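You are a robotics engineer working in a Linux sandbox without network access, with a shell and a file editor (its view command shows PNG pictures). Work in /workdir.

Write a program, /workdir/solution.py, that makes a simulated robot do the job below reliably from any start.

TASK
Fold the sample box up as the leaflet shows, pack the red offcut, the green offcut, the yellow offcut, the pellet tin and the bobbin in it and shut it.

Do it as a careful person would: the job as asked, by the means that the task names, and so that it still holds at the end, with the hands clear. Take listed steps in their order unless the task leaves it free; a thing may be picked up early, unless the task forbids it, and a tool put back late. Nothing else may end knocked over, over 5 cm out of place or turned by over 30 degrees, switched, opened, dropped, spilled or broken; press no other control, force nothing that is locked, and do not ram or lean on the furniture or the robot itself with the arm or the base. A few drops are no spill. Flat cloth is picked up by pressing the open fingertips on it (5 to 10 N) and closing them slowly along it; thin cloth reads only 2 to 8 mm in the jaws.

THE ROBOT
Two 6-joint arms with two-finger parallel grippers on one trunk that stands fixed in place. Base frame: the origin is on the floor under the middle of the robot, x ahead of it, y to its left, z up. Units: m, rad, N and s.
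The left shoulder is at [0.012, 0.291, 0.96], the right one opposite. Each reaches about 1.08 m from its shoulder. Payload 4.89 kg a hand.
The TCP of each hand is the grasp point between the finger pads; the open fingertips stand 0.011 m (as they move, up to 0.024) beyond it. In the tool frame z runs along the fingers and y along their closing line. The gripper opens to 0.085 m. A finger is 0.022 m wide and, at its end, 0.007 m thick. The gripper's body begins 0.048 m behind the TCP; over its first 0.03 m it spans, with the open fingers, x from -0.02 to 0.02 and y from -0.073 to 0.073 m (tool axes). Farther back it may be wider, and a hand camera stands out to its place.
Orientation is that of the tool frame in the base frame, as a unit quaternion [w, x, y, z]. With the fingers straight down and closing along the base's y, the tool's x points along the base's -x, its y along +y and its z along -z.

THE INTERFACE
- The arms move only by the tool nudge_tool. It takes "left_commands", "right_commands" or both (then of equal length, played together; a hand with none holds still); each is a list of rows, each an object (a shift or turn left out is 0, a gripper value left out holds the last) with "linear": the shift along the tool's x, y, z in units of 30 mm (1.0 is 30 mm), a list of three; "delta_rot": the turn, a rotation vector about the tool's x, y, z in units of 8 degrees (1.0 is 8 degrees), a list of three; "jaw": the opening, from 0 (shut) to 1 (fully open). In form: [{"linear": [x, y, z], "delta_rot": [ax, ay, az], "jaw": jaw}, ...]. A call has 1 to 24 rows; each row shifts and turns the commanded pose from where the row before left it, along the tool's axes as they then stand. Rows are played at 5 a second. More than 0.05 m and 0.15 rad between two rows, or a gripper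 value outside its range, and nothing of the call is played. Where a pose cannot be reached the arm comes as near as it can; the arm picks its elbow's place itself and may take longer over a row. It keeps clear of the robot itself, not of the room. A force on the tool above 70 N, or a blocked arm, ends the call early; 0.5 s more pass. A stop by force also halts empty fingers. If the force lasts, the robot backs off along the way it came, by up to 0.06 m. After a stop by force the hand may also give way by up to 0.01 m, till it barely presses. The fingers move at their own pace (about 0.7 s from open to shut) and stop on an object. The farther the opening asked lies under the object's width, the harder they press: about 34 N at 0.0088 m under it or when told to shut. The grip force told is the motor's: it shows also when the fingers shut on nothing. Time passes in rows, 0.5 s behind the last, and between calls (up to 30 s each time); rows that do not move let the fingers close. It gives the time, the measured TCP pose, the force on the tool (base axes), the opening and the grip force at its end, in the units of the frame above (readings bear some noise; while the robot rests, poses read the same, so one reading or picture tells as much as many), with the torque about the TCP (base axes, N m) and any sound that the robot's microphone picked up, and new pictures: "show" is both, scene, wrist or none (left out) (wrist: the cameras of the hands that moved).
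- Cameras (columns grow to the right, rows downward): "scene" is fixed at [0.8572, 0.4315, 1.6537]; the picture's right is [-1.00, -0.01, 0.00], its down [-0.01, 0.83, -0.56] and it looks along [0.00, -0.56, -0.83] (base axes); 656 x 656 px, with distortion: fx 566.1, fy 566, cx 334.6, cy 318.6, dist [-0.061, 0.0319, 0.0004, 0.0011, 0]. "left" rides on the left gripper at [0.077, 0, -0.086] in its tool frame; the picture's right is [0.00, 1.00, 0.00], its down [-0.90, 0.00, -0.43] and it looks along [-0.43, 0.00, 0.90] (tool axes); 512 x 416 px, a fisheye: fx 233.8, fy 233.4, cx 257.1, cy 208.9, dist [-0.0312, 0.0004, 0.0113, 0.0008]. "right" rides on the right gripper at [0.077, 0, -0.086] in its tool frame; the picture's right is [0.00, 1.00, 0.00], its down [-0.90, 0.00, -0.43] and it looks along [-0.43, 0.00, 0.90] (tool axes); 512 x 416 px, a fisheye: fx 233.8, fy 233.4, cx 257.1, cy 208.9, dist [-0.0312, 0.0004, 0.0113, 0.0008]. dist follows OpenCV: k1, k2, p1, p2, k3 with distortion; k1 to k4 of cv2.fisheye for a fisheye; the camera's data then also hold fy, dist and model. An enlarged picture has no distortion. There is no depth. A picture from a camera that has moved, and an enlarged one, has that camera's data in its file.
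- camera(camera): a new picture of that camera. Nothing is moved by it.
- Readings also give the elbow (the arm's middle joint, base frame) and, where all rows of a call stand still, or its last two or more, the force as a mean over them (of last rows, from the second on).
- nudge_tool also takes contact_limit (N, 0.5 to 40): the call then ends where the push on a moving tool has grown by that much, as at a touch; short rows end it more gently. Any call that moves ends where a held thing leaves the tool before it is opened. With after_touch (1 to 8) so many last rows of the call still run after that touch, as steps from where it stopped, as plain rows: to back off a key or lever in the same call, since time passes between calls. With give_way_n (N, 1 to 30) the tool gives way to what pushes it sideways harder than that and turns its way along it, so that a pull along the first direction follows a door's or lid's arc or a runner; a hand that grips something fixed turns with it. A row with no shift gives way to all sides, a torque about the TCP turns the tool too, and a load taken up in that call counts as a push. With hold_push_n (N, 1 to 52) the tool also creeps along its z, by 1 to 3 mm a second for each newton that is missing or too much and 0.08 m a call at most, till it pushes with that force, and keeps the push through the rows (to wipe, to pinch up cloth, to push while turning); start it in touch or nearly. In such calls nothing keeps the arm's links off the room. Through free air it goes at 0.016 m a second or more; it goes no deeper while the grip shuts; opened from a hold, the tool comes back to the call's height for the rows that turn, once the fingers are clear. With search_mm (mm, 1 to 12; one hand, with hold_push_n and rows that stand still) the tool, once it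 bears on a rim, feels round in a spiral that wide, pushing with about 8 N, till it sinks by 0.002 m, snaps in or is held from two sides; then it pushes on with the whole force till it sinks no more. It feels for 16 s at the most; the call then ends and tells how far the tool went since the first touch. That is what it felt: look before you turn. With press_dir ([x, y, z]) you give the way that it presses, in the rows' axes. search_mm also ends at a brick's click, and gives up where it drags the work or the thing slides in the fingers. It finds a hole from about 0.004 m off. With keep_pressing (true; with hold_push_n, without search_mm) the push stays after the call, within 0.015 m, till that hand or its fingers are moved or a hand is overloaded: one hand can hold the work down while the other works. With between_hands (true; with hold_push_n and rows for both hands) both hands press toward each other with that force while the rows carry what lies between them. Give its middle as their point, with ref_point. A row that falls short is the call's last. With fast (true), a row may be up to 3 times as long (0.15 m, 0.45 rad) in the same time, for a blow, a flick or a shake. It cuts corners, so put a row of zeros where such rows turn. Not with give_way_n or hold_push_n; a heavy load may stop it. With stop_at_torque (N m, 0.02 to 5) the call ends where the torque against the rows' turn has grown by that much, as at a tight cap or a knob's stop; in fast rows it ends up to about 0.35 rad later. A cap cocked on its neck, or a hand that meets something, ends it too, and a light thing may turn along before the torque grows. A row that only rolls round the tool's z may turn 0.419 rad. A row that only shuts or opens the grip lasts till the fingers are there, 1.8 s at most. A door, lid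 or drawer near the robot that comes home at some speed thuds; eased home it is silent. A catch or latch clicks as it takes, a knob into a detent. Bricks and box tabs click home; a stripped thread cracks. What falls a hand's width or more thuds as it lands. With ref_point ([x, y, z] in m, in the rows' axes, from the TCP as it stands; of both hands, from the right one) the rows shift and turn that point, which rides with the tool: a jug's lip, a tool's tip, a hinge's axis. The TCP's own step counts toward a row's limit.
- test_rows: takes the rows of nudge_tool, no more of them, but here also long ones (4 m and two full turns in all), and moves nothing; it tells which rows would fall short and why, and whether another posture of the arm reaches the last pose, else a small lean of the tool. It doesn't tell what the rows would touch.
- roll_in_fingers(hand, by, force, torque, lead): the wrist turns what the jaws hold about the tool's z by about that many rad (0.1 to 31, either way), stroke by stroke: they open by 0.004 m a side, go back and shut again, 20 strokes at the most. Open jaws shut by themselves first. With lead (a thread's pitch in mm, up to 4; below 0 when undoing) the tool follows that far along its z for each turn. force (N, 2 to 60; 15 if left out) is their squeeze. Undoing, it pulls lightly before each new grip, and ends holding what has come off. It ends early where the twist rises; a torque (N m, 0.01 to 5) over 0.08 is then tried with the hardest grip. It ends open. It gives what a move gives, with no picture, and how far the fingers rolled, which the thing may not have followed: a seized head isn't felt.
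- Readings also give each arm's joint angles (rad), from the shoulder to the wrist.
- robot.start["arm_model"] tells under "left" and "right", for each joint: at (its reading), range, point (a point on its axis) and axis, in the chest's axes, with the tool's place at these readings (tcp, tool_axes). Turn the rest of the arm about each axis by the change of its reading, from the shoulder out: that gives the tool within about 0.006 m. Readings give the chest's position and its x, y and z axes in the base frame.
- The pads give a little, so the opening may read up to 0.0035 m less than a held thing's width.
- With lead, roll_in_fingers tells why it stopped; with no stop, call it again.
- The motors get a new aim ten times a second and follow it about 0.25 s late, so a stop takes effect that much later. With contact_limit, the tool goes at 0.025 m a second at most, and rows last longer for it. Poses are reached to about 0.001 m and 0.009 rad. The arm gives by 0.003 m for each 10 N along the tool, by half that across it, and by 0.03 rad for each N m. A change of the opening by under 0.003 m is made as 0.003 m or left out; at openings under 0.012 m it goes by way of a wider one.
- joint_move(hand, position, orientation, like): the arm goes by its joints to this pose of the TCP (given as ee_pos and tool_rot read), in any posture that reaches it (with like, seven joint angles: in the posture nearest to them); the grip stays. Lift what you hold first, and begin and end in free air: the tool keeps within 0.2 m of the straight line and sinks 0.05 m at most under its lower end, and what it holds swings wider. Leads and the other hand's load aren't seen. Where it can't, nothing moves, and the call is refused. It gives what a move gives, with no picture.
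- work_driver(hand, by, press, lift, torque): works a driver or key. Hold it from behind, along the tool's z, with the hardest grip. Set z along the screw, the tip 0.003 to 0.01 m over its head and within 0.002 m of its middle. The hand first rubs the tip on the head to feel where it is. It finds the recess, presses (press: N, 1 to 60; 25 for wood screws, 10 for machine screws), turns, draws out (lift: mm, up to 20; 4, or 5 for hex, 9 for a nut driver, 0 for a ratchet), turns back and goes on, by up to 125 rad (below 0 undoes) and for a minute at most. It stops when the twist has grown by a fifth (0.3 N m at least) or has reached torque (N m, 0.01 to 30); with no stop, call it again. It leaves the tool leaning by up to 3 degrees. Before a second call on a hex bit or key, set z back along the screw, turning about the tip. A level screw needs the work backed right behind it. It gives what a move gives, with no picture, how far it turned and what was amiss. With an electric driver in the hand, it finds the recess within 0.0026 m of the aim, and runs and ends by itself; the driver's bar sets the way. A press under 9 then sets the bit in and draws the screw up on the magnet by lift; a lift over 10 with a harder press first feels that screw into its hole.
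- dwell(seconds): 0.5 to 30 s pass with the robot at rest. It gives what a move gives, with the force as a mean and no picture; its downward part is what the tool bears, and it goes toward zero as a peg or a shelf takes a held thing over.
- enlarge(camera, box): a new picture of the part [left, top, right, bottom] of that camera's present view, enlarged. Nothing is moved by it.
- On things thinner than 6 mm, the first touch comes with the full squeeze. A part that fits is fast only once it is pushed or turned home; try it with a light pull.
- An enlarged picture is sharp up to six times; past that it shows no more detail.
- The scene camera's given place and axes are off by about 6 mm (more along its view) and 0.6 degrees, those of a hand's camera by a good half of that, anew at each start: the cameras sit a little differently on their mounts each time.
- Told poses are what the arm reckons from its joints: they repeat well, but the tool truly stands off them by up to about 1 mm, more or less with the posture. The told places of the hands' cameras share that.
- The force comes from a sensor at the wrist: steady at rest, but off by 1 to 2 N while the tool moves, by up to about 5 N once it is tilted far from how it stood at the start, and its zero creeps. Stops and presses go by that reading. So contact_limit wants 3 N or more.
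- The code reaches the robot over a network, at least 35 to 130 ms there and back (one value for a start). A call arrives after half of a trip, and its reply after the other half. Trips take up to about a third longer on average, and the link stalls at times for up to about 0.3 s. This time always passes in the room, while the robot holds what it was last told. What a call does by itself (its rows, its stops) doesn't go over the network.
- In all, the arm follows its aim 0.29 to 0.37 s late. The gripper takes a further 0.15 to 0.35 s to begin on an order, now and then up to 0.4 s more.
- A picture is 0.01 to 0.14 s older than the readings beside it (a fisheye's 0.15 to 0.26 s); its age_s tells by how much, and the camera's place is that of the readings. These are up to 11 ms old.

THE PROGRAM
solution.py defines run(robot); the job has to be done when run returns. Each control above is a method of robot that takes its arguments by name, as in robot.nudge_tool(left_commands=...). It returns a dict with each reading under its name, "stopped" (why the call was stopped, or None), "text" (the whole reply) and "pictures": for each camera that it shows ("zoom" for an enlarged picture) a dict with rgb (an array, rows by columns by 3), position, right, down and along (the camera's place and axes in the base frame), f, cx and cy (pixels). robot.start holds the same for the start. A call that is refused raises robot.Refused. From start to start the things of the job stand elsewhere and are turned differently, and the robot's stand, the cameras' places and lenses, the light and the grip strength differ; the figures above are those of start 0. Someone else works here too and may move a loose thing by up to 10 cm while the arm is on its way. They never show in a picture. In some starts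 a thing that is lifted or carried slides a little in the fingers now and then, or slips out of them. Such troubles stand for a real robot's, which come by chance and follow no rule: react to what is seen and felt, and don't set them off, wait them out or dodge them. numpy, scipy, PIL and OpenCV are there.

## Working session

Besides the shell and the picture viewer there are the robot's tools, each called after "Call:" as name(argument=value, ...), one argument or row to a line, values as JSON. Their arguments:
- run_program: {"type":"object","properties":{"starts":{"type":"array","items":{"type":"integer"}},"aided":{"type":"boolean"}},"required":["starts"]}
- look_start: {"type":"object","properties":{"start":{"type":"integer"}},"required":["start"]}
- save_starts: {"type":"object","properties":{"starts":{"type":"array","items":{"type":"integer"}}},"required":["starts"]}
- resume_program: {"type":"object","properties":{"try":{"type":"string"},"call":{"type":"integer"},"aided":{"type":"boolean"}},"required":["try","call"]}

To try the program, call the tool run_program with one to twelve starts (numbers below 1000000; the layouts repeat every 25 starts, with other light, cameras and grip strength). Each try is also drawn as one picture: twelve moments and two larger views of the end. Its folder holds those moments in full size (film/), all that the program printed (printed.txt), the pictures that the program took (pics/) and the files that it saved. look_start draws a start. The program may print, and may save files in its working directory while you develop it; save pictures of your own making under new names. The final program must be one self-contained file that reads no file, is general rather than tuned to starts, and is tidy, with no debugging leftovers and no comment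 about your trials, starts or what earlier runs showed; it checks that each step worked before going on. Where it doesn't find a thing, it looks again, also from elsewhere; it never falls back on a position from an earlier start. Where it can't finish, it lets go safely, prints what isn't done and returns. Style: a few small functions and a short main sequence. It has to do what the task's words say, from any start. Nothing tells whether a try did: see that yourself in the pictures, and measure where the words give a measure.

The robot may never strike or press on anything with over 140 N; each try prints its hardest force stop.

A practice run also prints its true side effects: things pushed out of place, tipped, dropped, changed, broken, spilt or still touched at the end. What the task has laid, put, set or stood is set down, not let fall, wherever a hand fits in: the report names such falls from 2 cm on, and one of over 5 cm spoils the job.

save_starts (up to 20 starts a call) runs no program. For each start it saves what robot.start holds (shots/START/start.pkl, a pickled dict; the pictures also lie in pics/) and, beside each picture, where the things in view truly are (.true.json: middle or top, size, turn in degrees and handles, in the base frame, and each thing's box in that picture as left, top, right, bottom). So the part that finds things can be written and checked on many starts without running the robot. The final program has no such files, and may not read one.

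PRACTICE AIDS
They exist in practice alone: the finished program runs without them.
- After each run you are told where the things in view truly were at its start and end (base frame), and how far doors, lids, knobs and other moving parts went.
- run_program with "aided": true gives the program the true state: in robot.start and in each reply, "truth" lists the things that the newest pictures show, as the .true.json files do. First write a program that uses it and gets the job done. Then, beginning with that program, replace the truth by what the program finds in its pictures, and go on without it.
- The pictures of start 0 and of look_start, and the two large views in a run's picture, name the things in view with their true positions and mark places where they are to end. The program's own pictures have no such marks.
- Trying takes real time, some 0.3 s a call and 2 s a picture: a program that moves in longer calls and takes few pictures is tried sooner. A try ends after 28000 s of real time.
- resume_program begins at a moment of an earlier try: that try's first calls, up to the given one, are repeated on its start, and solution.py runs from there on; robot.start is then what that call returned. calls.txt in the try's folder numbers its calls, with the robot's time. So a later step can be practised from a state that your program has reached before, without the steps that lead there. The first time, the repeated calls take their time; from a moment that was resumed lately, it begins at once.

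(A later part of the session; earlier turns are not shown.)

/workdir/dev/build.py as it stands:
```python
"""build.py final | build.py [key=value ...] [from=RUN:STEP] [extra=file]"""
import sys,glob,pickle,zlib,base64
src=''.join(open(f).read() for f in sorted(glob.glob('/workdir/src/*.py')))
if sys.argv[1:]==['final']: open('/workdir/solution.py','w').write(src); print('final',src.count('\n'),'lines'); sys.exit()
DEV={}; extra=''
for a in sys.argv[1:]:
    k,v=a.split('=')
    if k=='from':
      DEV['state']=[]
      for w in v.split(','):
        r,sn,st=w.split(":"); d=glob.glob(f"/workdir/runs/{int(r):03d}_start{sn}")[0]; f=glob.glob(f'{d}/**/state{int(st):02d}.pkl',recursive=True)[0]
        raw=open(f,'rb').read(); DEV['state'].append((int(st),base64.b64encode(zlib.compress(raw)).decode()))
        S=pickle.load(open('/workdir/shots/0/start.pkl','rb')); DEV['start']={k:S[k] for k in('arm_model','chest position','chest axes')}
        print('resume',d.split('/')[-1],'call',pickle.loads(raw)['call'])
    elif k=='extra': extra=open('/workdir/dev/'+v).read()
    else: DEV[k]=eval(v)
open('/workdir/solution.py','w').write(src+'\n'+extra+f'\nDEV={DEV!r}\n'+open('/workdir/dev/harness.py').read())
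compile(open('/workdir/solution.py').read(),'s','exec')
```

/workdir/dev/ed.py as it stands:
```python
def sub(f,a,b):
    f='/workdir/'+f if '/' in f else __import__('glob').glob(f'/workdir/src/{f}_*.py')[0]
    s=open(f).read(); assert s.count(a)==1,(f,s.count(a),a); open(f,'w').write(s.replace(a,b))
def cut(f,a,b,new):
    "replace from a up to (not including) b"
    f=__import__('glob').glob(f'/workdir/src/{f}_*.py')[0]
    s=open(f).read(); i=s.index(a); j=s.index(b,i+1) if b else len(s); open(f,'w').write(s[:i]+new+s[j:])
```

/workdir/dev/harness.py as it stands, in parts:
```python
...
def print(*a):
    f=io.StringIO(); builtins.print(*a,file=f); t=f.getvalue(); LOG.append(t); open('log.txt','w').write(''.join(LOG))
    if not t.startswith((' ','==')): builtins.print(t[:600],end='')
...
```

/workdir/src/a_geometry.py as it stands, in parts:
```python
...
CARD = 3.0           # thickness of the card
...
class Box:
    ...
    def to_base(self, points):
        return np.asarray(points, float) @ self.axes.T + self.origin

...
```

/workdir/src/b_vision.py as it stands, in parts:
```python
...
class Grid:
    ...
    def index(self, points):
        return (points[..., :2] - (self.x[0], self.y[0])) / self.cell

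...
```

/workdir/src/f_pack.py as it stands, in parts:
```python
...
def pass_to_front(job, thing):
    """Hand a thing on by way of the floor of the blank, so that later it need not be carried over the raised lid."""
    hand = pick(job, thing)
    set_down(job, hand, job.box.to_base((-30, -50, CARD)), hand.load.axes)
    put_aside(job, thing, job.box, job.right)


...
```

Call:
run_program(
  starts=[0,2,3,5,6,8],
  aided=true,
)

```text
start 0: the program ran to its end; ended at 847 s after 366 calls; force stops 0; side effects: none; picture: runs/095_start0/film.png
truly, at the start (base frame, m): sample box middle [0.822, -0.17, 0.741], turned 11.0 degrees; red offcut middle [0.888, -0.499, 0.752], turned -105.0 degrees; sample box inside top [0.822, -0.168, 0.743], turned 11.0 degrees; green offcut middle [0.738, -0.536, 0.752], turned 127.0 degrees; yellow offcut middle [0.955, -0.389, 0.752], turned -10.0 degrees; pellet tin middle [1.047, -0.397, 0.755], turned 80.0 degrees; bobbin middle [0.948, 0.23, 0.755], turned 84.0 degrees; sample box left lid wing middle [0.677, 0.015, 0.741], turned to 0.0 degrees (shut 90.0, open 0.0); sample box lid flap middle [0.762, 0.128, 0.741], turned to 0.0 degrees (shut 90.0, open 0.0); sample box left back ear middle [0.688, -0.089, 0.741], turned to 0.0 degrees (shut 90.0, open 0.0); sample box lid middle [0.781, 0.033, 0.741], turned to -0.0 degrees (shut 90.0, open 0.0); sample box left front ear middle [0.73, -0.298, 0.741], turned to -0.0 degrees (shut 90.0, open 0.0); sample box back wall middle [0.801, -0.066, 0.741], turned to -0.0 degrees (shut 90.0, open 0.0); sample box left side middle [0.708, -0.193, 0.741], turned to 0.0 degrees (shut 90.0, open 0.0); sample box right lid wing middle [0.884, 0.057,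 0.741], turned to 0.0 degrees (shut 90.0, open 0.0)
truly, at the end (base frame, m): sample box middle [0.763, -0.051, 0.741], turned 1.0 degrees; sample box inside top [0.763, -0.05, 0.743], turned 1.0 degrees; sample box lid middle [0.763, -0.045, 0.787], turned to 93.7 degrees (shut 90.0, open 0.0); sample box wall top middle [0.764, -0.13, 0.79], turned to 94.2 degrees (shut 90.0, open 0.0); sample box right side middle [0.855, -0.05, 0.766], turned to 89.7 degrees (shut 90.0, open 0.0); sample box back wall middle [0.762, 0.031, 0.766], turned to 88.7 degrees (shut 90.0, open 0.0); sample box inner wall middle [0.764, -0.126, 0.766], turned to 85.0 degrees (shut 90.0, open 0.0); sample box front wall middle [0.765, -0.133, 0.766], turned to 89.4 degrees (shut 90.0, open 0.0); sample box left side middle [0.672, -0.053, 0.766], turned to 89.7 degrees (shut 90.0, open 0.0)
truly, parts that move: sample box left lid wing turns from 90 (shut) to 0 (open) degrees: 0 at the start, 0 to 172 on the way, 99 at the end; sample box lid flap turns from 90 (shut) to 0 (open) degrees: 0 at the start, 0 to 106.2 on the way, 86.2 at the end; sample box left back ear turns from 90 (shut) to 0 (open) degrees: 0 at the start, -3.4 to 172.1 on the way, 94.2 at the end; sample box lid turns from 90 (shut) to 0 (open) degrees: -0 at the start, -0.6 to 93.7 on the way, 93.7 at the end; sample box left front ear turns from 90 (shut) to 0 (open) degrees: -0 at the start, -3.4 to 156.7 on the way, 89.6 at the end; sample box back wall turns from 90 (shut) to 0 (open) degrees: -0 at the start, -0 to 90.7 on the way, 88.7 at the end; sample box left side turns from 90 (shut) to 0 (open) degrees: 0 at the start, 0 to 136.2 on the way, 89.7 at the end; sample box right lid wing turns from 90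 (shut) to 0 (open) degrees: 0 at the start, 0 to 172 on the way, 99.4 at the end
making room: right hand stopped in row 7 (right hand): the held thing left the tool; the commanded pose is now the measured one
The box is folded, packed and shut.
end step 23 t=847 wall=1407

start 2: the program ran to its end; ended at 885 s after 400 calls; force stops 0; side effects: none; picture: runs/095_start2/film.png
truly, at the start (base frame, m): sample box middle [0.788, 0.026, 0.741], turned -15.0 degrees; red offcut middle [0.945, -0.212, 0.752], turned -83.0 degrees; sample box inside top [0.789, 0.027, 0.743], turned -15.0 degrees; green offcut middle [1.026, -0.245, 0.752], turned -93.0 degrees; yellow offcut middle [0.676, -0.388, 0.752], turned -93.0 degrees; pellet tin middle [0.754, -0.354, 0.755], turned 151.0 degrees; bobbin middle [0.743, 0.525, 0.755], turned 64.0 degrees; sample box inner wall middle [0.746, -0.13, 0.741], turned to 0.0 degrees (shut 90.0, open 0.0); sample box left back ear middle [0.704, 0.158, 0.741], turned to 0.0 degrees (shut 90.0, open 0.0); sample box left side middle [0.676, 0.056, 0.741], turned to 0.0 degrees (shut 90.0, open 0.0); sample box wall top middle [0.753, -0.104, 0.741], turned to -0.0 degrees (shut 90.0, open 0.0); sample box left front ear middle [0.648, -0.047, 0.741], turned to -0.0 degrees (shut 90.0, open 0.0); sample box front wall middle [0.76, -0.077, 0.741], turned to -0.0 degrees (shut 90.0, open 0.0); sample box left lid wing middle [0.742, 0.257, 0.741], turned to 0.0 degrees (shut 90.0, open 0.0); sample box back wall middle [0.816, 0.128, 0.741], turned to -0.0 degrees (shut 90.0, open 0.0); sample box right front ear middle [0.872, -0.109, 0.741], turned to -0.0 degrees (shut 90.0, open 0.0)
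truly, at the end (base frame, m): sample box middle [0.699, 0.037, 0.741], turned -1.0 degrees; sample box inside top [0.699, 0.038, 0.743], turned -1.0 degrees; sample box lid middle [0.699, 0.043, 0.787], turned to 93.7 degrees (shut 90.0, open 0.0); sample box wall top middle [0.698, -0.042, 0.79], turned to 94.6 degrees (shut 90.0, open 0.0); sample box right side middle [0.791, 0.035, 0.766], turned to 89.8 degrees (shut 90.0, open 0.0); sample box back wall middle [0.7, 0.119, 0.766], turned to 88.7 degrees (shut 90.0, open 0.0); sample box inner wall middle [0.698, -0.038, 0.766], turned to 84.5 degrees (shut 90.0, open 0.0); sample box front wall middle [0.698, -0.045, 0.766], turned to 89.4 degrees (shut 90.0, open 0.0); sample box left side middle [0.607, 0.038, 0.766], turned to 89.8 degrees (shut 90.0, open 0.0); leaflet middle [1.124, 0.2, 0.873], turned -82.0 degrees
truly, parts that move: sample box inner wall turns from 90 (shut) to 0 (open) degrees: 0 at the start, 0 to 108.8 on the way, 84.5 at the end; sample box left back ear turns from 90 (shut) to 0 (open) degrees: 0 at the start, -5.6 to 172.1 on the way, 94.3 at the end; sample box left side turns from 90 (shut) to 0 (open) degrees: 0 at the start, 0 to 137.3 on the way, 89.8 at the end; sample box wall top turns from 90 (shut) to 0 (open) degrees: -0 at the start, -0 to 97.8 on the way, 94.6 at the end; sample box left front ear turns from 90 (shut) to 0 (open) degrees: -0 at the start, -5.6 to 158.2 on the way, 89.6 at the end; sample box front wall turns from 90 (shut) to 0 (open) degrees: -0 at the start, -0.1 to 90.5 on the way, 89.4 at the end; sample box left lid wing turns from 90 (shut) to 0 (open) degrees: 0 at the start, 0 to 172 on the way, 99 at the end; sample box back wall turns from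 90 (shut) to 0 (open) degrees: -0 at the start, -0 to 90.7 on the way, 88.7 at the end
making room: the bobbin is not in the fingers
making room: left hand stopped in row 5 (left hand): the held thing left the tool; the commanded pose is now the measured one
making room: the pellet tin meets something on its way down
The box is folded, packed and shut.
end step 23 t=885 wall=1440

start 3: the program ran to its end; ended at 792 s after 357 calls; force stops 0; side effects: none; picture: runs/095_start3/film.png
truly, at the start (base frame, m): sample box middle [0.793, -0.043, 0.741], turned 27.0 degrees; red offcut middle [0.864, -0.269, 0.752], turned -174.0 degrees; sample box inside top [0.792, -0.042, 0.743], turned 27.0 degrees; green offcut middle [0.747, -0.351, 0.752], turned 155.0 degrees; yellow offcut middle [1.002, -0.229, 0.752], turned 126.0 degrees; pellet tin middle [0.971, -0.328, 0.755], turned -123.0 degrees; bobbin middle [0.832, 0.447, 0.755], turned 151.0 degrees; sample box left lid wing middle [0.604, 0.098, 0.741], turned to 0.0 degrees (shut 90.0, open 0.0); sample box left back ear middle [0.641, -0.001, 0.741], turned to 0.0 degrees (shut 90.0, open 0.0); sample box lid middle [0.7, 0.142, 0.741], turned to -0.0 degrees (shut 90.0, open 0.0); sample box lid flap middle [0.656, 0.228, 0.741], turned to 0.0 degrees (shut 90.0, open 0.0); sample box back wall middle [0.745, 0.052, 0.741], turned to -0.0 degrees (shut 90.0, open 0.0); sample box left side middle [0.689, -0.095, 0.741], turned to 0.0 degrees (shut 90.0, open 0.0); sample box right lid wing middle [0.793, 0.193, 0.741], turned to 0.0 degrees (shut 90.0, open 0.0); sample box left front ear middle [0.737, -0.191, 0.741], turned to -0.0 degrees (shut 90.0, open 0.0); sample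 box right back ear middle [0.849, 0.103, 0.741], turned to 0.0 degrees (shut 90.0, open 0.0)
truly, at the end (base frame, m): sample box middle [0.767, -0.044, 0.741], turned 2.0 degrees; sample box inside top [0.767, -0.042, 0.743], turned 2.0 degrees; sample box lid middle [0.766, -0.037, 0.789], turned to 92.9 degrees (shut 90.0, open 0.0); sample box wall top middle [0.77, -0.122, 0.79], turned to 91.4 degrees (shut 90.0, open 0.0); sample box right side middle [0.858, -0.04, 0.766], turned to 89.4 degrees (shut 90.0, open 0.0); sample box back wall middle [0.764, 0.039, 0.766], turned to 88.3 degrees (shut 90.0, open 0.0); sample box lid flap middle [0.769, -0.114, 0.767], turned to 87.0 degrees (shut 90.0, open 0.0); sample box inner wall middle [0.769, -0.118, 0.766], turned to 87.8 degrees (shut 90.0, open 0.0); sample box left lid wing middle [0.682, -0.043, 0.77], turned to 98.7 degrees (shut 90.0, open 0.0); sample box front wall middle [0.77, -0.125, 0.766], turned to 89.4 degrees (shut 90.0, open 0.0); sample box left side middle [0.675, -0.047, 0.766], turned to 89.4 degrees (shut 90.0, open 0.0); leaflet middle [1.121, 0.18, 0.873], turned -85.0 degrees
truly, parts that move: sample box left lid wing turns from 90 (shut) to 0 (open) degrees: 0 at the start, 0 to 172 on the way, 98.7 at the end; sample box left back ear turns from 90 (shut) to 0 (open) degrees: 0 at the start, -5.2 to 172.1 on the way, 93.8 at the end; sample box lid turns from 90 (shut) to 0 (open) degrees: -0 at the start, -0.6 to 92.9 on the way, 92.9 at the end; sample box lid flap turns from 90 (shut) to 0 (open) degrees: 0 at the start, 0 to 105.6 on the way, 87 at the end; sample box back wall turns from 90 (shut) to 0 (open) degrees: -0 at the start, -0 to 90.7 on the way, 88.3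 at the end; sample box left side turns from 90 (shut) to 0 (open) degrees: 0 at the start, 0 to 137.1 on the way, 89.4 at the end; sample box right lid wing turns from 90 (shut) to 0 (open) degrees: 0 at the start, 0 to 172 on the way, 98.8 at the end; sample box left front ear turns from 90 (shut) to 0 (open) degrees: -0 at the start, -5.2 to 156.6 on the way, 89.6 at the end
INJECT bobbin 120 -165 0
The box is folded, packed and shut.
end step 23 t=792 wall=1306

start 5: the program ran to its end; ended at 765 s after 346 calls; force stops 0; side effects: none; picture: runs/095_start5/film.png
truly, at the start (base frame, m): sample box middle [0.796, -0.042, 0.741], turned 15.0 degrees; red offcut middle [0.629, -0.299, 0.752], turned -78.0 degrees; sample box inside top [0.795, -0.04, 0.743], turned 15.0 degrees; green offcut middle [0.846, -0.313, 0.752], turned 55.0 degrees; yellow offcut middle [0.978, -0.264, 0.752], turned -22.0 degrees; pellet tin middle [0.982, -0.388, 0.755], turned -44.0 degrees; bobbin middle [0.806, 0.379, 0.755], turned -71.0 degrees; sample box left lid wing middle [0.64, 0.135, 0.741], turned to 0.0 degrees (shut 90.0, open 0.0); sample box left back ear middle [0.657, 0.031, 0.741], turned to 0.0 degrees (shut 90.0, open 0.0); sample box lid middle [0.744, 0.159, 0.741], turned to 0.0 degrees (shut 90.0, open 0.0); sample box back wall middle [0.769, 0.061, 0.741], turned to -0.0 degrees (shut 90.0, open 0.0); sample box lid flap middle [0.72, 0.252, 0.741], turned to 0.0 degrees (shut 90.0, open 0.0); sample box left side middle [0.683, -0.071, 0.741], turned to 0.0 degrees (shut 90.0, open 0.0); sample box right lid wing middle [0.845, 0.188, 0.741], turned to 0.0 degrees (shut 90.0, open 0.0); sample box right back ear middle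 [0.881, 0.089, 0.741], turned to 0.0 degrees (shut 90.0, open 0.0); sample box left front ear middle [0.71, -0.175, 0.741], turned to -0.0 degrees (shut 90.0, open 0.0)
truly, at the end (base frame, m): sample box middle [0.709, -0.03, 0.741], turned 2.0 degrees; red offcut middle [0.629, -0.299, 0.752], turned -78.0 degrees; sample box inside top [0.709, -0.028, 0.743], turned 2.0 degrees; green offcut middle [0.846, -0.313, 0.752], turned 55.0 degrees; yellow offcut middle [0.978, -0.264, 0.752], turned -22.0 degrees; pellet tin middle [0.982, -0.388, 0.755], turned -44.0 degrees; bobbin middle [0.813, 0.355, 0.755], turned 17.0 degrees; sample box lid flap middle [0.699, 0.231, 0.871], turned to 20.6 degrees (shut 90.0, open 0.0); sample box right lid wing middle [0.807, 0.162, 0.814], turned to 0.4 degrees (shut 90.0, open 0.0); sample box lid middle [0.702, 0.156, 0.812], turned to -0.6 degrees (shut 90.0, open 0.0); sample box wall top middle [0.712, -0.108, 0.79], turned to 93.5 degrees (shut 90.0, open 0.0); sample box left lid wing middle [0.618, 0.145, 0.829], turned to 98.9 degrees (shut 90.0, open 0.0); sample box front wall middle [0.712, -0.112, 0.766], turned to 89.4 degrees (shut 90.0, open 0.0); sample box inner wall middle [0.712, -0.105, 0.766], turned to 85.7 degrees (shut 90.0, open 0.0); sample box back wall middle [0.705, 0.072, 0.755], turned to 34.4 degrees (shut 90.0, open 0.0); sample box right back ear middle [0.77, 0.047, 0.766], turned to 96.8 degrees (shut 90.0, open 0.0)
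truly, parts that move: sample box left lid wing turns from 90 (shut) to 0 (open) degrees: 0 at the start, 0 to 172 on the way, 98.9 at the end; sample box left back ear turns from 90 (shut) to 0 (open) degrees: 0 at the start, -4.9 to 172.1 on the way, 97.1 at the end; sample box lid turns from 90 (shut) to 0 (open) degrees: 0 at the start, -0.6 to 0.2 on the way, -0.6 at the end; sample box back wall turns from 90 (shut) to 0 (open) degrees: -0 at the start, -0 to 90.7 on the way, 34.4 at the end; sample box lid flap turns from 90 (shut) to 0 (open) degrees: 0 at the start, 0 to 47.2 on the way, 20.6 at the end; sample box left side turns from 90 (shut) to 0 (open) degrees: 0 at the start, 0 to 136.9 on the way, 89.6 at the end; sample box right lid wing turns from 90 (shut) to 0 (open) degrees: 0 at the start, 0 to 0.4 on the way, 0.4 at the end; sample box right back ear turns from 90 (shut) to 0 (open) degrees: 0 at the start, -4.4 to 172 on the way, 96.8 at the end
INJECT bobbin 158 240 90
folding the far wing: the left hand met something on its way down
folding the far wing: the left hand met something on its way down
making room: the bobbin meets something on its way down
making room: the bobbin meets something on its way down
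making room: the bobbin meets something on its way down
Stopped, as making room did not succeed. Not done: folding the box, packing the things, shutting the box.
end step 16 t=765 wall=1269

start 6: the program ran to its end; ended at 954 s after 428 calls; force stops 0; side effects: none; picture: runs/095_start6/film.png
truly, at the start (base frame, m): sample box middle [0.72, -0.067, 0.741], turned 6.0 degrees; red offcut middle [0.86, -0.315, 0.752], turned 91.0 degrees; sample box inside top [0.72, -0.065, 0.743], turned 6.0 degrees; green offcut middle [0.988, -0.199, 0.752], turned -66.0 degrees; yellow offcut middle [0.872, -0.437, 0.752], turned -87.0 degrees; pellet tin middle [1.072, -0.335, 0.755], turned 130.0 degrees; bobbin middle [0.903, 0.484, 0.755], turned 98.0 degrees; sample box left lid wing middle [0.591, 0.13, 0.741], turned to 0.0 degrees (shut 90.0, open 0.0); sample box left back ear middle [0.593, 0.025, 0.741], turned to 0.0 degrees (shut 90.0, open 0.0); sample box lid middle [0.697, 0.139, 0.741], turned to 0.0 degrees (shut 90.0, open 0.0); sample box back wall middle [0.708, 0.039, 0.741], turned to -0.0 degrees (shut 90.0, open 0.0); sample box inner wall middle [0.738, -0.227, 0.741], turned to -0.0 degrees (shut 90.0, open 0.0); sample box left side middle [0.605, -0.08, 0.741], turned to 0.0 degrees (shut 90.0, open 0.0); sample box lid flap middle [0.686, 0.235, 0.741], turned to 0.0 degrees (shut 90.0, open 0.0); sample box left front ear middle [0.617, -0.187, 0.741], turned to -0.0 degrees (shut 90.0, open 0.0); sample box wall top middle [0.735, -0.2, 0.741], turned to -0.0 degrees (shut 90.0, open 0.0)
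truly, at the end (base frame, m): sample box middle [0.706, -0.026, 0.741], turned 0.0 degrees; sample box inside top [0.706, -0.024, 0.743], turned 0.0 degrees; sample box lid middle [0.706, -0.019, 0.789], turned to 92.9 degrees (shut 90.0, open 0.0); sample box right lid wing middle [0.79, -0.022, 0.77], turned to 99.0 degrees (shut 90.0, open 0.0); sample box wall top middle [0.706, -0.104, 0.79], turned to 91.7 degrees (shut 90.0, open 0.0); sample box right side middle [0.798, -0.026, 0.766], turned to 89.4 degrees (shut 90.0, open 0.0); sample box back wall middle [0.706, 0.057, 0.766], turned to 88.1 degrees (shut 90.0, open 0.0); sample box lid flap middle [0.706, -0.096, 0.768], turned to 86.9 degrees (shut 90.0, open 0.0); sample box inner wall middle [0.706, -0.1, 0.766], turned to 87.5 degrees (shut 90.0, open 0.0); sample box front wall middle [0.706, -0.108, 0.766], turned to 89.4 degrees (shut 90.0, open 0.0); sample box left lid wing middle [0.622, -0.022, 0.77], turned to 99.0 degrees (shut 90.0, open 0.0); sample box left side middle [0.615, -0.026, 0.766], turned to 89.4 degrees (shut 90.0, open 0.0)
truly, parts that move: sample box left lid wing turns from 90 (shut) to 0 (open) degrees: 0 at the start, 0 to 172 on the way, 99 at the end; sample box left back ear turns from 90 (shut) to 0 (open) degrees: 0 at the start, -5.5 to 172 on the way, 93.8 at the end; sample box lid turns from 90 (shut) to 0 (open) degrees: 0 at the start, -0.6 to 92.9 on the way, 92.9 at the end; sample box back wall turns from 90 (shut) to 0 (open) degrees: -0 at the start, -0.1 to 90.7 on the way, 88.1 at the end; sample box inner wall turns from 90 (shut) to 0 (open) degrees: -0 at the start, -0 to 109.5 on the way, 87.5 at the end; sample box left side turns from 90 (shut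) to 0 (open) degrees: 0 at the start, 0 to 137.2 on the way, 89.4 at the end; sample box lid flap turns from 90 (shut) to 0 (open) degrees: 0 at the start, 0 to 103.6 on the way, 86.9 at the end; sample box left front ear turns from 90 (shut) to 0 (open) degrees: -0 at the start, -5.5 to 156.1 on the way, 89.6 at the end
making room: left hand stopped in row 3 (left hand): the held thing left the tool; the commanded pose is now the measured one
making room: right hand stopped in row 6 (right hand): the held thing left the tool; the commanded pose is now the measured one
INJECT red offcut 10 -206 0
raising the front wall: the right hand met something on its way down
raising the front wall: the right hand met something on its way down
The box is folded, packed and shut.
end step 25 t=954 wall=1567

start 8: the program ran to its end; ended at 682 s after 315 calls; force stops 0; side effects: none; picture: runs/095_start8/film.png
truly, at the start (base frame, m): sample box middle [0.806, -0.09, 0.741], turned 2.0 degrees; red offcut middle [0.706, -0.387, 0.752], turned 175.0 degrees; sample box inside top [0.806, -0.089, 0.743], turned 2.0 degrees; green offcut middle [0.792, -0.348, 0.752], turned 89.0 degrees; yellow offcut middle [0.979, -0.363, 0.752], turned -172.0 degrees; pellet tin middle [0.887, -0.54, 0.755], turned 42.0 degrees; bobbin middle [0.96, 0.233, 0.755], turned 175.0 degrees; sample box left lid wing middle [0.693, 0.116, 0.741], turned to 0.0 degrees (shut 90.0, open 0.0); sample box left back ear middle [0.686, 0.011, 0.741], turned to 0.0 degrees (shut 90.0, open 0.0); sample box lid middle [0.799, 0.117, 0.741], turned to 0.0 degrees (shut 90.0, open 0.0); sample box back wall middle [0.802, 0.016, 0.741], turned to -0.0 degrees (shut 90.0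, open 0.0); sample box lid flap middle [0.796, 0.213, 0.741], turned to 0.0 degrees (shut 90.0, open 0.0); sample box left side middle [0.69, -0.094, 0.741], turned to 0.0 degrees (shut 90.0, open 0.0); sample box right lid wing middle [0.905, 0.124, 0.741], turned to 0.0 degrees (shut 90.0, open 0.0); sample box right back ear middle [0.918, 0.019, 0.741], turned to 0.0 degrees (shut 90.0, open 0.0); sample box left front ear middle [0.694, -0.202, 0.741], turned to -0.0 degrees (shut 90.0, open 0.0)
truly, at the end (base frame, m): sample box middle [0.701, -0.041, 0.742], turned 0.0 degrees; red offcut middle [0.706, -0.387, 0.752], turned 175.0 degrees; sample box inside top [0.701, -0.039, 0.743], turned 0.0 degrees; green offcut middle [0.792, -0.348, 0.752], turned 89.0 degrees; yellow offcut middle [0.979, -0.363, 0.752], turned -172.0 degrees; pellet tin middle [0.887, -0.54, 0.755], turned 42.0 degrees; bobbin middle [0.723, 0.396, 0.755], turned -97.0 degrees; sample box lid flap middle [0.7, 0.263, 0.742], turned to 0.2 degrees (shut 90.0, open 0.0); sample box lid middle [0.7, 0.166, 0.741], turned to 0.0 degrees (shut 90.0, open 0.0); sample box right lid wing middle [0.806, 0.17, 0.742], turned to 0.2 degrees (shut 90.0, open 0.0); sample box wall top middle [0.701, -0.119, 0.79], turned to 93.0 degrees (shut 90.0, open 0.0); sample box front wall middle [0.701, -0.123, 0.766], turned to 89.4 degrees (shut 90.0, open 0.0); sample box left lid wing middle [0.594, 0.169, 0.742], turned to 0.3 degrees (shut 90.0, open 0.0); sample box inner wall middle [0.701, -0.116, 0.766], turned to 86.2 degrees (shut 90.0, open 0.0); sample box right front ear middle [0.764, -0.119, 0.766], turned to 89.6 degrees (shut 90.0, open 0.0); sample box left side middle [0.609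, -0.041, 0.766], turned to 89.6 degrees (shut 90.0, open 0.0)
truly, parts that move: sample box left lid wing turns from 90 (shut) to 0 (open) degrees: 0 at the start, 0 to 0.3 on the way, 0.3 at the end; sample box left back ear turns from 90 (shut) to 0 (open) degrees: 0 at the start, -4.3 to 172.1 on the way, 96 at the end; sample box lid turns from 90 (shut) to 0 (open) degrees: 0 at the start, -0.6 to 0 on the way, 0 at the end; sample box back wall turns from 90 (shut) to 0 (open) degrees: -0 at the start, -0 to 0.5 on the way, -0 at the end; sample box lid flap turns from 90 (shut) to 0 (open) degrees: 0 at the start, 0 to 0.2 on the way, 0.2 at the end; sample box left side turns from 90 (shut) to 0 (open) degrees: 0 at the start, 0 to 136.6 on the way, 89.6 at the end; sample box right lid wing turns from 90 (shut) to 0 (open) degrees: 0 at the start, 0 to 0.2 on the way, 0.2 at the end; sample box right back ear turns from 90 (shut) to 0 (open) degrees: 0 at the start, -4.8 to 172 on the way, 96.1 at the end
INJECT bobbin 0 354 90
raising the back wall: the left hand met something on its way down
raising the back wall: the left hand met something on its way down
making room: the bobbin meets something on its way down
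making room: the bobbin meets something on its way down
making room: the bobbin meets something on its way down
Stopped, as making room did not succeed. Not done: folding the box, packing the things, shutting the box.
end step 14 t=682 wall=1121
```

```bash
cd /workdir && for s in 0 2 6; do echo "#### $s"; python3 - <<EOF
t=open('/workdir/runs/095_start$s/log.txt').read()
a=t.index('== step 2 '); b=t.index('== step 3 ')
print('\n'.join(l[:170] for l in t[a:b].splitlines() if 'offcut' not in l or 'INJ' in l))
EOF
done
```

```text
#### 0
== step 2 making room call 22 t=39 wall=58
    pellet tin 0.41 [1051.1 -391.2  739.8] 0 err [4.1 5.8] 
    pellet tin 1.06 [1050.1 -396.2  739.8] 0 err [3.1 0.8] 
    bobbin 0.95 [945.3 231.1 739.8] 0 err [-2.7  1.1] 
    bobbin 0.91 [947.9 230.9 739.8] 0 err [-0.1  0.9] 
  [29] look r True [ 823.2 -168.5   11.3] err [ 0.8  1.6 -0.2] mis 0.001 (161, 0.99)  0.1s
    [31] stop: stopped in row 7 (left hand): touch; the c
    [33] stop: stopped in row 7 (right hand): touch; the 
  [37] look r True [756.1 -42.    0.7] err [ 0.7  1.5 -0.2] mis 0.001 (158, 0.99)  0.1s
    grasp left head 1 lean 0 roll 0 open 66 depth 4.0 0.2s
    bobbin 0.92 [947.1 230.4 739.8] 0 err [-0.9  0.4] 
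    grasp left head 1 lean 8 roll 0 open 66 depth 4.0 0.4s
    [46] stop: stopped in row 10 (left hand): touch; the 
    grasp right head 1 lean 0 roll 0 open 66 depth 4.0 0.3s
    bobbin 0.94 [726.7 -91.6 742.8] 0 err [-1.3  1.4] 
    grasp right head 1 lean 0 roll 0 open 66 depth 4.0 0.4s
    [57] stop: stopped in row 10 (right hand): touch; the
    grasp right head 1 lean 0 roll 0 open 66 depth 4.0 0.3s
    bobbin 0.93 [ 728.8 -372.1  739.8] 0 err [-0.2  0.9] 
    grasp right head 1 lean 0 roll 0 open 66 depth 4.0 0.3s
    [66] stop: stopped in row 7 (right hand): the held thing left the tool; the commanded pose is now the
making room: right hand stopped in row 7 (right hand): the held thing left the tool; the commanded pose is now the measured one
    pellet tin 0.42 [1041.2 -395.1  739.8] 0 err [-5.8  1.9] 
    pellet tin 1.05 [1050.8 -398.1  739.8] 0 err [ 3.8 -1.1] 
    bobbin 0.82 [ 744.9 -312.3  739.8] 0 err [-3.1  6.7] 
    bobbin 0.85 [ 745.5 -318.1  739.8] 0 err [-2.5  0.9] 
  [76] look r True [756.2 -41.9   0.7] err [ 0.8  1.5 -0.2] mis 0.001 (159, 0.99)  0.1s
#### 2
== step 2 making room call 22 t=36 wall=53
    pellet tin 0.73 [ 753.  -352.5  739. ] 0 err [-1.   1.5] 
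    pellet tin 0.94 [ 753.7 -353.6  739. ] 0 err [-0.3  0.4] 
    bobbin 0.94 [742.4 524.8 739. ] 0 err [-0.6 -0.2] 
    bobbin 0.78 [742.3 529.  739. ] 0 err [-0.7  4. ] 
  [29] look r True [788.5  24.9 -15.4] err [ 0.2 -0.8 -0.1] mis 0.001 (177, 0.98)  0.1s
    [31] stop: stopped in row 6 (left hand): touch; the c
    [33] stop: stopped in row 6 (right hand): touch; the 
  [37] look r True [703.3  43.7  -1.2] err [ 0.5 -0.4  0. ] mis 0.001 (137, 0.99)  0.1s
    [39] stop: stopped in row 6 (left hand): touch; the c
    [41] stop: stopped in row 7 (right hand): touch; the 
  [45] look r True [690.3  40.2   0.1] err [ 0.6 -0.3 -0.1] mis 0.002 (143, 0.98)  0.1s
    grasp left head 0 lean 0 roll 0 open 66 depth 4.0 0.3s
    bobbin 0.93 [741.9 525.1 739. ] 0 err [-1.1  0.1] 
    grasp left head 0 lean 0 roll 0 open 66 depth 4.0 0.4s
making room: the bobbin is not in the fingers
    pellet tin 0.53 [ 754.5 -354.   739. ] 0 err [0.5 0. ] 
    pellet tin 0.93 [ 754.6 -353.7  739. ] 0 err [0.6 0.3] 
    bobbin 0.87 [678.  559.5 739. ] 0 err [-0.  -0.5] 
    bobbin 0.00 None 0
  [60] look r True [690.2  40.1   0.1] err [ 0.4 -0.3 -0.1] mis 0.002 (146, 0.99)  0.1s
    grasp left head 0 lean 0 roll 0 open 66 depth 4.0 0.4s
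    bobbin 0.92 [677.1 559.7 739. ] 0 err [-0.9 -0.3] 
    grasp left head 0 lean 0 roll 0 open 66 depth 4.0 0.4s
    [68] stop: stopped in row 5 (left hand): the held thing left the tool; the commanded pose is now the 
making room: left hand stopped in row 5 (left hand): the held thing left the tool; the commanded pose is now the measured one
    pellet tin 0.56 [ 755.7 -350.6  739. ] 0 err [1.7 3.4] 
    pellet tin 0.93 [ 753.9 -353.3  739. ] 0 err [-0.1  0.7] 
    bobbin 0.88 [674.2 574.3 739. ] 0 err [0.2 1.3] 
    bobbin 0.00 None 0
  [76] look r True [690.2  40.2   0. ] err [ 0.5 -0.3 -0.1] mis 0.002 (144, 0.98)  0.1s
    bobbin 0.92 [673.5 573.5 739. ] 0 err [-0.5  0.5] 
    bobbin 0.94 [674.  573.5 739. ] 0 err [-0.   0.5] 
    grasp left head 0 lean 0 roll 0 open 66 depth 4.0 0.3s
    bobbin 0.92 [672.7 573.4 739. ] 0 err [-1.3  0.4] 
    grasp left head 0 lean 0 roll 0 open 66 depth 4.0 0.3s
    [90] stop: stopped in row 10 (left hand): touch; the 
    grasp right head 0 lean 0 roll 0 open 66 depth 4.0 0.4s
    bobbin 0.95 [659.4 -10.  742. ] 0 err [-1.6 -0. ] 
    grasp right head 0 lean 0 roll 0 open 66 depth 4.0 0.3s
    [101] stop: stopped in row 10 (right hand): touch; the
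    grasp right head 0 lean 0 roll 0 open 64 depth 4.0 0.3s
    pellet tin 0.92 [ 754.3 -353.9  739. ] 0 err [0.3 0.1] 
    grasp right head 0 lean 0 roll 0 open 64 depth 4.0 0.3s
    [111] stop: stopped in row 6 (right hand): touch; the 
making room: the pellet tin meets something on its way down
    [113] stop: stopped in row 10 (right hand): touch; the
    pellet tin 0.47 [ 754.7 -330.9  739. ] 0 err [-0.3  0.1] 
    pellet tin 0.94 [ 755.4 -330.1  739. ] 0 err [0.4 0.9] 
    bobbin 0.80 [ 660.2 -209.7  739. ] 0 err [-0.8  2.3] 
    bobbin 0.90 [ 658.8 -213.8  739. ] 0 err [-2.2 -1.8] 
  [123] look r True [690.   40.4   0.1] err [ 0.2 -0.  -0. ] mis 0.002 (143, 0.98)  0.1s
#### 6
== step 2 making room call 22 t=38 wall=52
    pellet tin 0.72 [1071.2 -339.4  740.1] 0 err [-0.8 -4.4] 
    pellet tin 0.91 [1072.2 -336.   740.1] 0 err [ 0.2 -1. ] 
    bobbin 0.95 [901.9 483.9 740.1] 0 err [-1.1 -0.1] 
    bobbin 0.87 [904.1 485.  740.1] 0 err [1.1 1. ] 
  [29] look r True [721.2 -65.9   6.2] err [ 1.   1.  -0.2] mis 0.001 (159, 0.99)  0.1s
    [31] stop: stopped in row 6 (left hand): touch; the c
    [33] stop: stopped in row 6 (right hand): touch; the 
  [37] look r True [704.7 -39.5   1. ] err [ 0.8  0.8 -0.3] mis 0.000 (164, 0.98)  0.1s
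    grasp left head 1 lean 0 roll 0 open 66 depth 4.0 0.3s
    bobbin 0.92 [901.9 484.3 740.1] 0 err [-1.1  0.3] 
    grasp left head 1 lean 0 roll 0 open 66 depth 4.0 0.3s
    [44] stop: stopped in row 3 (left hand): the held thing left the tool; the commanded pose is now the 
making room: left hand stopped in row 3 (left hand): the held thing left the tool; the commanded pose is now the measured one
    pellet tin 0.74 [1071.1 -337.6  740.1] 0 err [-0.9 -2.6] 
    pellet tin 0.89 [1071.6 -335.9  740.1] 0 err [-0.4 -0.9] 
    bobbin 0.96 [901.  483.5 740.1] 0 err [-2.  -0.5] 
    bobbin 0.84 [904.4 486.5 740.1] 0 err [1.4 2.5] 
  [54] look r True [704.8 -39.5   1. ] err [ 0.9  0.8 -0.3] mis 0.001 (159, 0.99)  0.1s
    bobbin 0.92 [902.7 484.3 740.1] 0 err [-0.3  0.3] 
    bobbin 0.93 [903.6 484.3 740.1] 0 err [0.6 0.3] 
    grasp left head 1 lean 0 roll 0 open 66 depth 4.0 0.3s
    bobbin 0.93 [901.1 484.4 740.1] 0 err [-1.9  0.4] 
    grasp left head 1 lean 0 roll 0 open 66 depth 4.0 0.3s
    [69] stop: stopped in row 10 (left hand): touch; the 
    grasp right head 1 lean 0 roll 0 open 66 depth 4.0 0.3s
    bobbin 0.95 [677.1 -89.5 743.1] 0 err [-0.9  0.5] 
    grasp right head 1 lean 0 roll 0 open 66 depth 4.0 0.4s
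    [81] stop: stopped in row 6 (right hand): the held thing left the tool; the commanded pose is now the
making room: right hand stopped in row 6 (right hand): the held thing left the tool; the commanded pose is now the measured one
    pellet tin 0.69 [1071.7 -338.5  740.1] 0 err [-0.3 -3.5] 
    pellet tin 0.98 [1071.6 -335.   740.1] 0 err [-0.4 -0. ] 
    bobbin 0.78 [ 677.2 -283.3  740.1] 0 err [-1.8  1.7] 
    bobbin 0.94 [ 676.7 -284.   740.1] 0 err [-2.3  1. ] 
  [91] look r True [704.8 -39.1   1. ] err [ 0.9  1.2 -0.3] mis 0.001 (157, 0.99)  0.1s
    grasp right head -89 lean 0 roll 0 open 44 depth 7.0 0.3s
    grasp right head -89 lean 0 roll 0 open 44 depth 7.0 0.3s
    [101] stop: stopped in row 10 (right hand): touch; the
INJECT red offcut 10 -206 0
```

```bash
cd /workdir && python3 - <<'EOF'
exec(open('/workdir/dev/ed.py').read())
sub('f',"job.box.to_base((-30, -50, CARD))","job.box.to_base((-20, -10, CARD))")
EOF
grep "== step" runs/095_start5/log.txt | tail -4; grep "== step" runs/095_start8/log.txt | tail -4
python3 dev/build.py from=95:5:14,95:8:12
```

```text
== step 13 folding the near wing call 224 t=501 wall=834
== step 14 folding the far wing call 244 t=547 wall=912
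== step 15 making room call 260 t=579 wall=974
== step 16 clearing the hands call 340 t=749 wall=1244
== step 11 latching the front wall call 197 t=433 wall=729
== step 12 raising the back wall call 203 t=443 wall=743
== step 13 making room call 221 t=482 wall=804
== step 14 clearing the hands call 308 t=668 wall=1100
resume 095_start5 call 244
resume 095_start8 call 203
```

Call:
resume_program(
  try="095_start5",
  call=244,
  aided=true,
)

```text
start 5: the program ran to its end; ended at 944 s after 180 calls; force stops 0; side effects: none; picture: runs/096_start5/film.png
truly, at the start (base frame, m): sample box middle [0.796, -0.042, 0.741], turned 15.0 degrees; red offcut middle [0.629, -0.299, 0.752], turned -78.0 degrees; sample box inside top [0.795, -0.04, 0.743], turned 15.0 degrees; green offcut middle [0.846, -0.313, 0.752], turned 55.0 degrees; yellow offcut middle [0.978, -0.264, 0.752], turned -22.0 degrees; pellet tin middle [0.982, -0.388, 0.755], turned -44.0 degrees; bobbin middle [0.806, 0.379, 0.755], turned -71.0 degrees; sample box left lid wing middle [0.64, 0.135, 0.741], turned to 0.0 degrees (shut 90.0, open 0.0); sample box left back ear middle [0.657, 0.031, 0.741], turned to 0.0 degrees (shut 90.0, open 0.0); sample box lid middle [0.744, 0.159, 0.741], turned to 0.0 degrees (shut 90.0, open 0.0); sample box back wall middle [0.769, 0.061, 0.741], turned to -0.0 degrees (shut 90.0, open 0.0); sample box lid flap middle [0.72, 0.252, 0.741], turned to 0.0 degrees (shut 90.0, open 0.0); sample box left side middle [0.683, -0.071, 0.741], turned to 0.0 degrees (shut 90.0, open 0.0); sample box right lid wing middle [0.845, 0.188, 0.741], turned to 0.0 degrees (shut 90.0, open 0.0); sample box right back ear middle [0.881, 0.089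, 0.741], turned to 0.0 degrees (shut 90.0, open 0.0); sample box left front ear middle [0.71, -0.175, 0.741], turned to -0.0 degrees (shut 90.0, open 0.0)
truly, at the end (base frame, m): sample box middle [0.71, -0.032, 0.741], turned 2.0 degrees; sample box inside top [0.71, -0.031, 0.743], turned 2.0 degrees; sample box lid middle [0.709, -0.026, 0.788], turned to 93.2 degrees (shut 90.0, open 0.0); sample box wall top middle [0.713, -0.111, 0.79], turned to 93.3 degrees (shut 90.0, open 0.0); sample box right side middle [0.801, -0.028, 0.766], turned to 89.6 degrees (shut 90.0, open 0.0); sample box back wall middle [0.706, 0.05, 0.766], turned to 88.7 degrees (shut 90.0, open 0.0); sample box lid flap middle [0.713, -0.103, 0.765], turned to 86.7 degrees (shut 90.0, open 0.0); sample box inner wall middle [0.713, -0.107, 0.766], turned to 85.9 degrees (shut 90.0, open 0.0); sample box front wall middle [0.713, -0.114, 0.766], turned to 89.4 degrees (shut 90.0, open 0.0); sample box left lid wing middle [0.626, -0.032, 0.769], turned to 98.8 degrees (shut 90.0, open 0.0); sample box left side middle [0.618, -0.036, 0.766], turned to 89.6 degrees (shut 90.0, open 0.0)
truly, parts that move: sample box left lid wing turns from 90 (shut) to 0 (open) degrees: 0 at the start, 0 to 172 on the way, 98.8 at the end; sample box left back ear turns from 90 (shut) to 0 (open) degrees: 0 at the start, -4.9 to 172.1 on the way, 94.8 at the end; sample box lid turns from 90 (shut) to 0 (open) degrees: 0 at the start, -0.6 to 93.2 on the way, 93.2 at the end; sample box back wall turns from 90 (shut) to 0 (open) degrees: -0 at the start, -0 to 90.7 on the way, 88.7 at the end; sample box lid flap turns from 90 (shut) to 0 (open) degrees: 0 at the start, 0 to 107.4 on the way,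 86.7 at the end; sample box left side turns from 90 (shut) to 0 (open) degrees: 0 at the start, 0 to 136.9 on the way, 89.6 at the end; sample box right lid wing turns from 90 (shut) to 0 (open) degrees: 0 at the start, 0 to 172 on the way, 98.7 at the end; sample box right back ear turns from 90 (shut) to 0 (open) degrees: 0 at the start, -4.4 to 172 on the way, 94.5 at the end
folding the far wing: the left hand met something on its way down
folding the far wing: the left hand met something on its way down
The box is folded, packed and shut.
end step 25 t=944 wall=767
```

Call:
resume_program(
  try="095_start8",
  call=203,
  aided=true,
)

```text
start 8: the program ran to its end; ended at 919 s after 216 calls; force stops 0; side effects: none; picture: runs/097_start8/film.png
truly, at the start (base frame, m): sample box middle [0.806, -0.09, 0.741], turned 2.0 degrees; red offcut middle [0.706, -0.387, 0.752], turned 175.0 degrees; sample box inside top [0.806, -0.089, 0.743], turned 2.0 degrees; green offcut middle [0.792, -0.348, 0.752], turned 89.0 degrees; yellow offcut middle [0.979, -0.363, 0.752], turned -172.0 degrees; pellet tin middle [0.887, -0.54, 0.755], turned 42.0 degrees; bobbin middle [0.96, 0.233, 0.755], turned 175.0 degrees; sample box left lid wing middle [0.693, 0.116, 0.741], turned to 0.0 degrees (shut 90.0, open 0.0); sample box left back ear middle [0.686, 0.011, 0.741], turned to 0.0 degrees (shut 90.0, open 0.0); sample box lid middle [0.799, 0.117, 0.741], turned to 0.0 degrees (shut 90.0, open 0.0); sample box back wall middle [0.802, 0.016, 0.741], turned to -0.0 degrees (shut 90.0, open 0.0); sample box lid flap middle [0.796, 0.213, 0.741], turned to 0.0 degrees (shut 90.0, open 0.0); sample box left side middle [0.69, -0.094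, 0.741], turned to 0.0 degrees (shut 90.0, open 0.0); sample box right lid wing middle [0.905, 0.124, 0.741], turned to 0.0 degrees (shut 90.0, open 0.0); sample box right back ear middle [0.918, 0.019, 0.741], turned to 0.0 degrees (shut 90.0, open 0.0); sample box left front ear middle [0.694, -0.202, 0.741], turned to -0.0 degrees (shut 90.0, open 0.0)
truly, at the end (base frame, m): sample box inside top [0.724, -0.073, 0.743], turned 5.0 degrees; sample box lid middle [0.724, -0.069, 0.788], turned to 92.5 degrees (shut 90.0, open 0.0); sample box wall top middle [0.73, -0.153, 0.79], turned to 92.7 degrees (shut 90.0, open 0.0); sample box right side middle [0.816, -0.067, 0.766], turned to 89.6 degrees (shut 90.0, open 0.0); sample box back wall middle [0.718, 0.007, 0.766], turned to 89.3 degrees (shut 90.0, open 0.0); sample box lid flap middle [0.73, -0.145, 0.765], turned to 87.6 degrees (shut 90.0, open 0.0); sample box inner wall middle [0.73, -0.149, 0.766], turned to 86.5 degrees (shut 90.0, open 0.0); sample box front wall middle [0.731, -0.156, 0.766], turned to 89.4 degrees (shut 90.0, open 0.0); sample box left lid wing middle [0.64, -0.078, 0.769], turned to 98.5 degrees (shut 90.0, open 0.0); sample box left side middle [0.633, -0.082, 0.766], turned to 89.6 degrees (shut 90.0, open 0.0); leaflet middle [1.131, -0.036, 0.873], turned -93.0 degrees
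truly, parts that move: sample box left lid wing turns from 90 (shut) to 0 (open) degrees: 0 at the start, 0 to 172 on the way, 98.5 at the end; sample box left back ear turns from 90 (shut) to 0 (open) degrees: 0 at the start, -4.3 to 172.1 on the way, 95 at the end; sample box lid turns from 90 (shut) to 0 (open) degrees: 0 at the start, -0.6 to 92.5 on the way, 92.5 at the end; sample box back wall turns from 90 (shut) to 0 (open) degrees: -0 at the start, -0 to 90.7 on the way, 89.3 at the end; sample box lid flap turns from 90 (shut) to 0 (open) degrees: 0 at the start, 0 to 108 on the way, 87.6 at the end; sample box left side turns from 90 (shut) to 0 (open) degrees: 0 at the start, 0 to 136.6 on the way, 89.6 at the end; sample box right lid wing turns from 90 (shut) to 0 (open) degrees: 0 at the start, 0 to 172 on the way, 98.5 at the end; sample box right back ear turns from 90 (shut) to 0 (open) degrees: 0 at the start, -4.8 to 172 on the way, 95 at the end
raising the back wall: the left hand met something on its way down
raising the back wall: the left hand met something on its way down
The box is folded, packed and shut.
end step 25 t=919 wall=637
```

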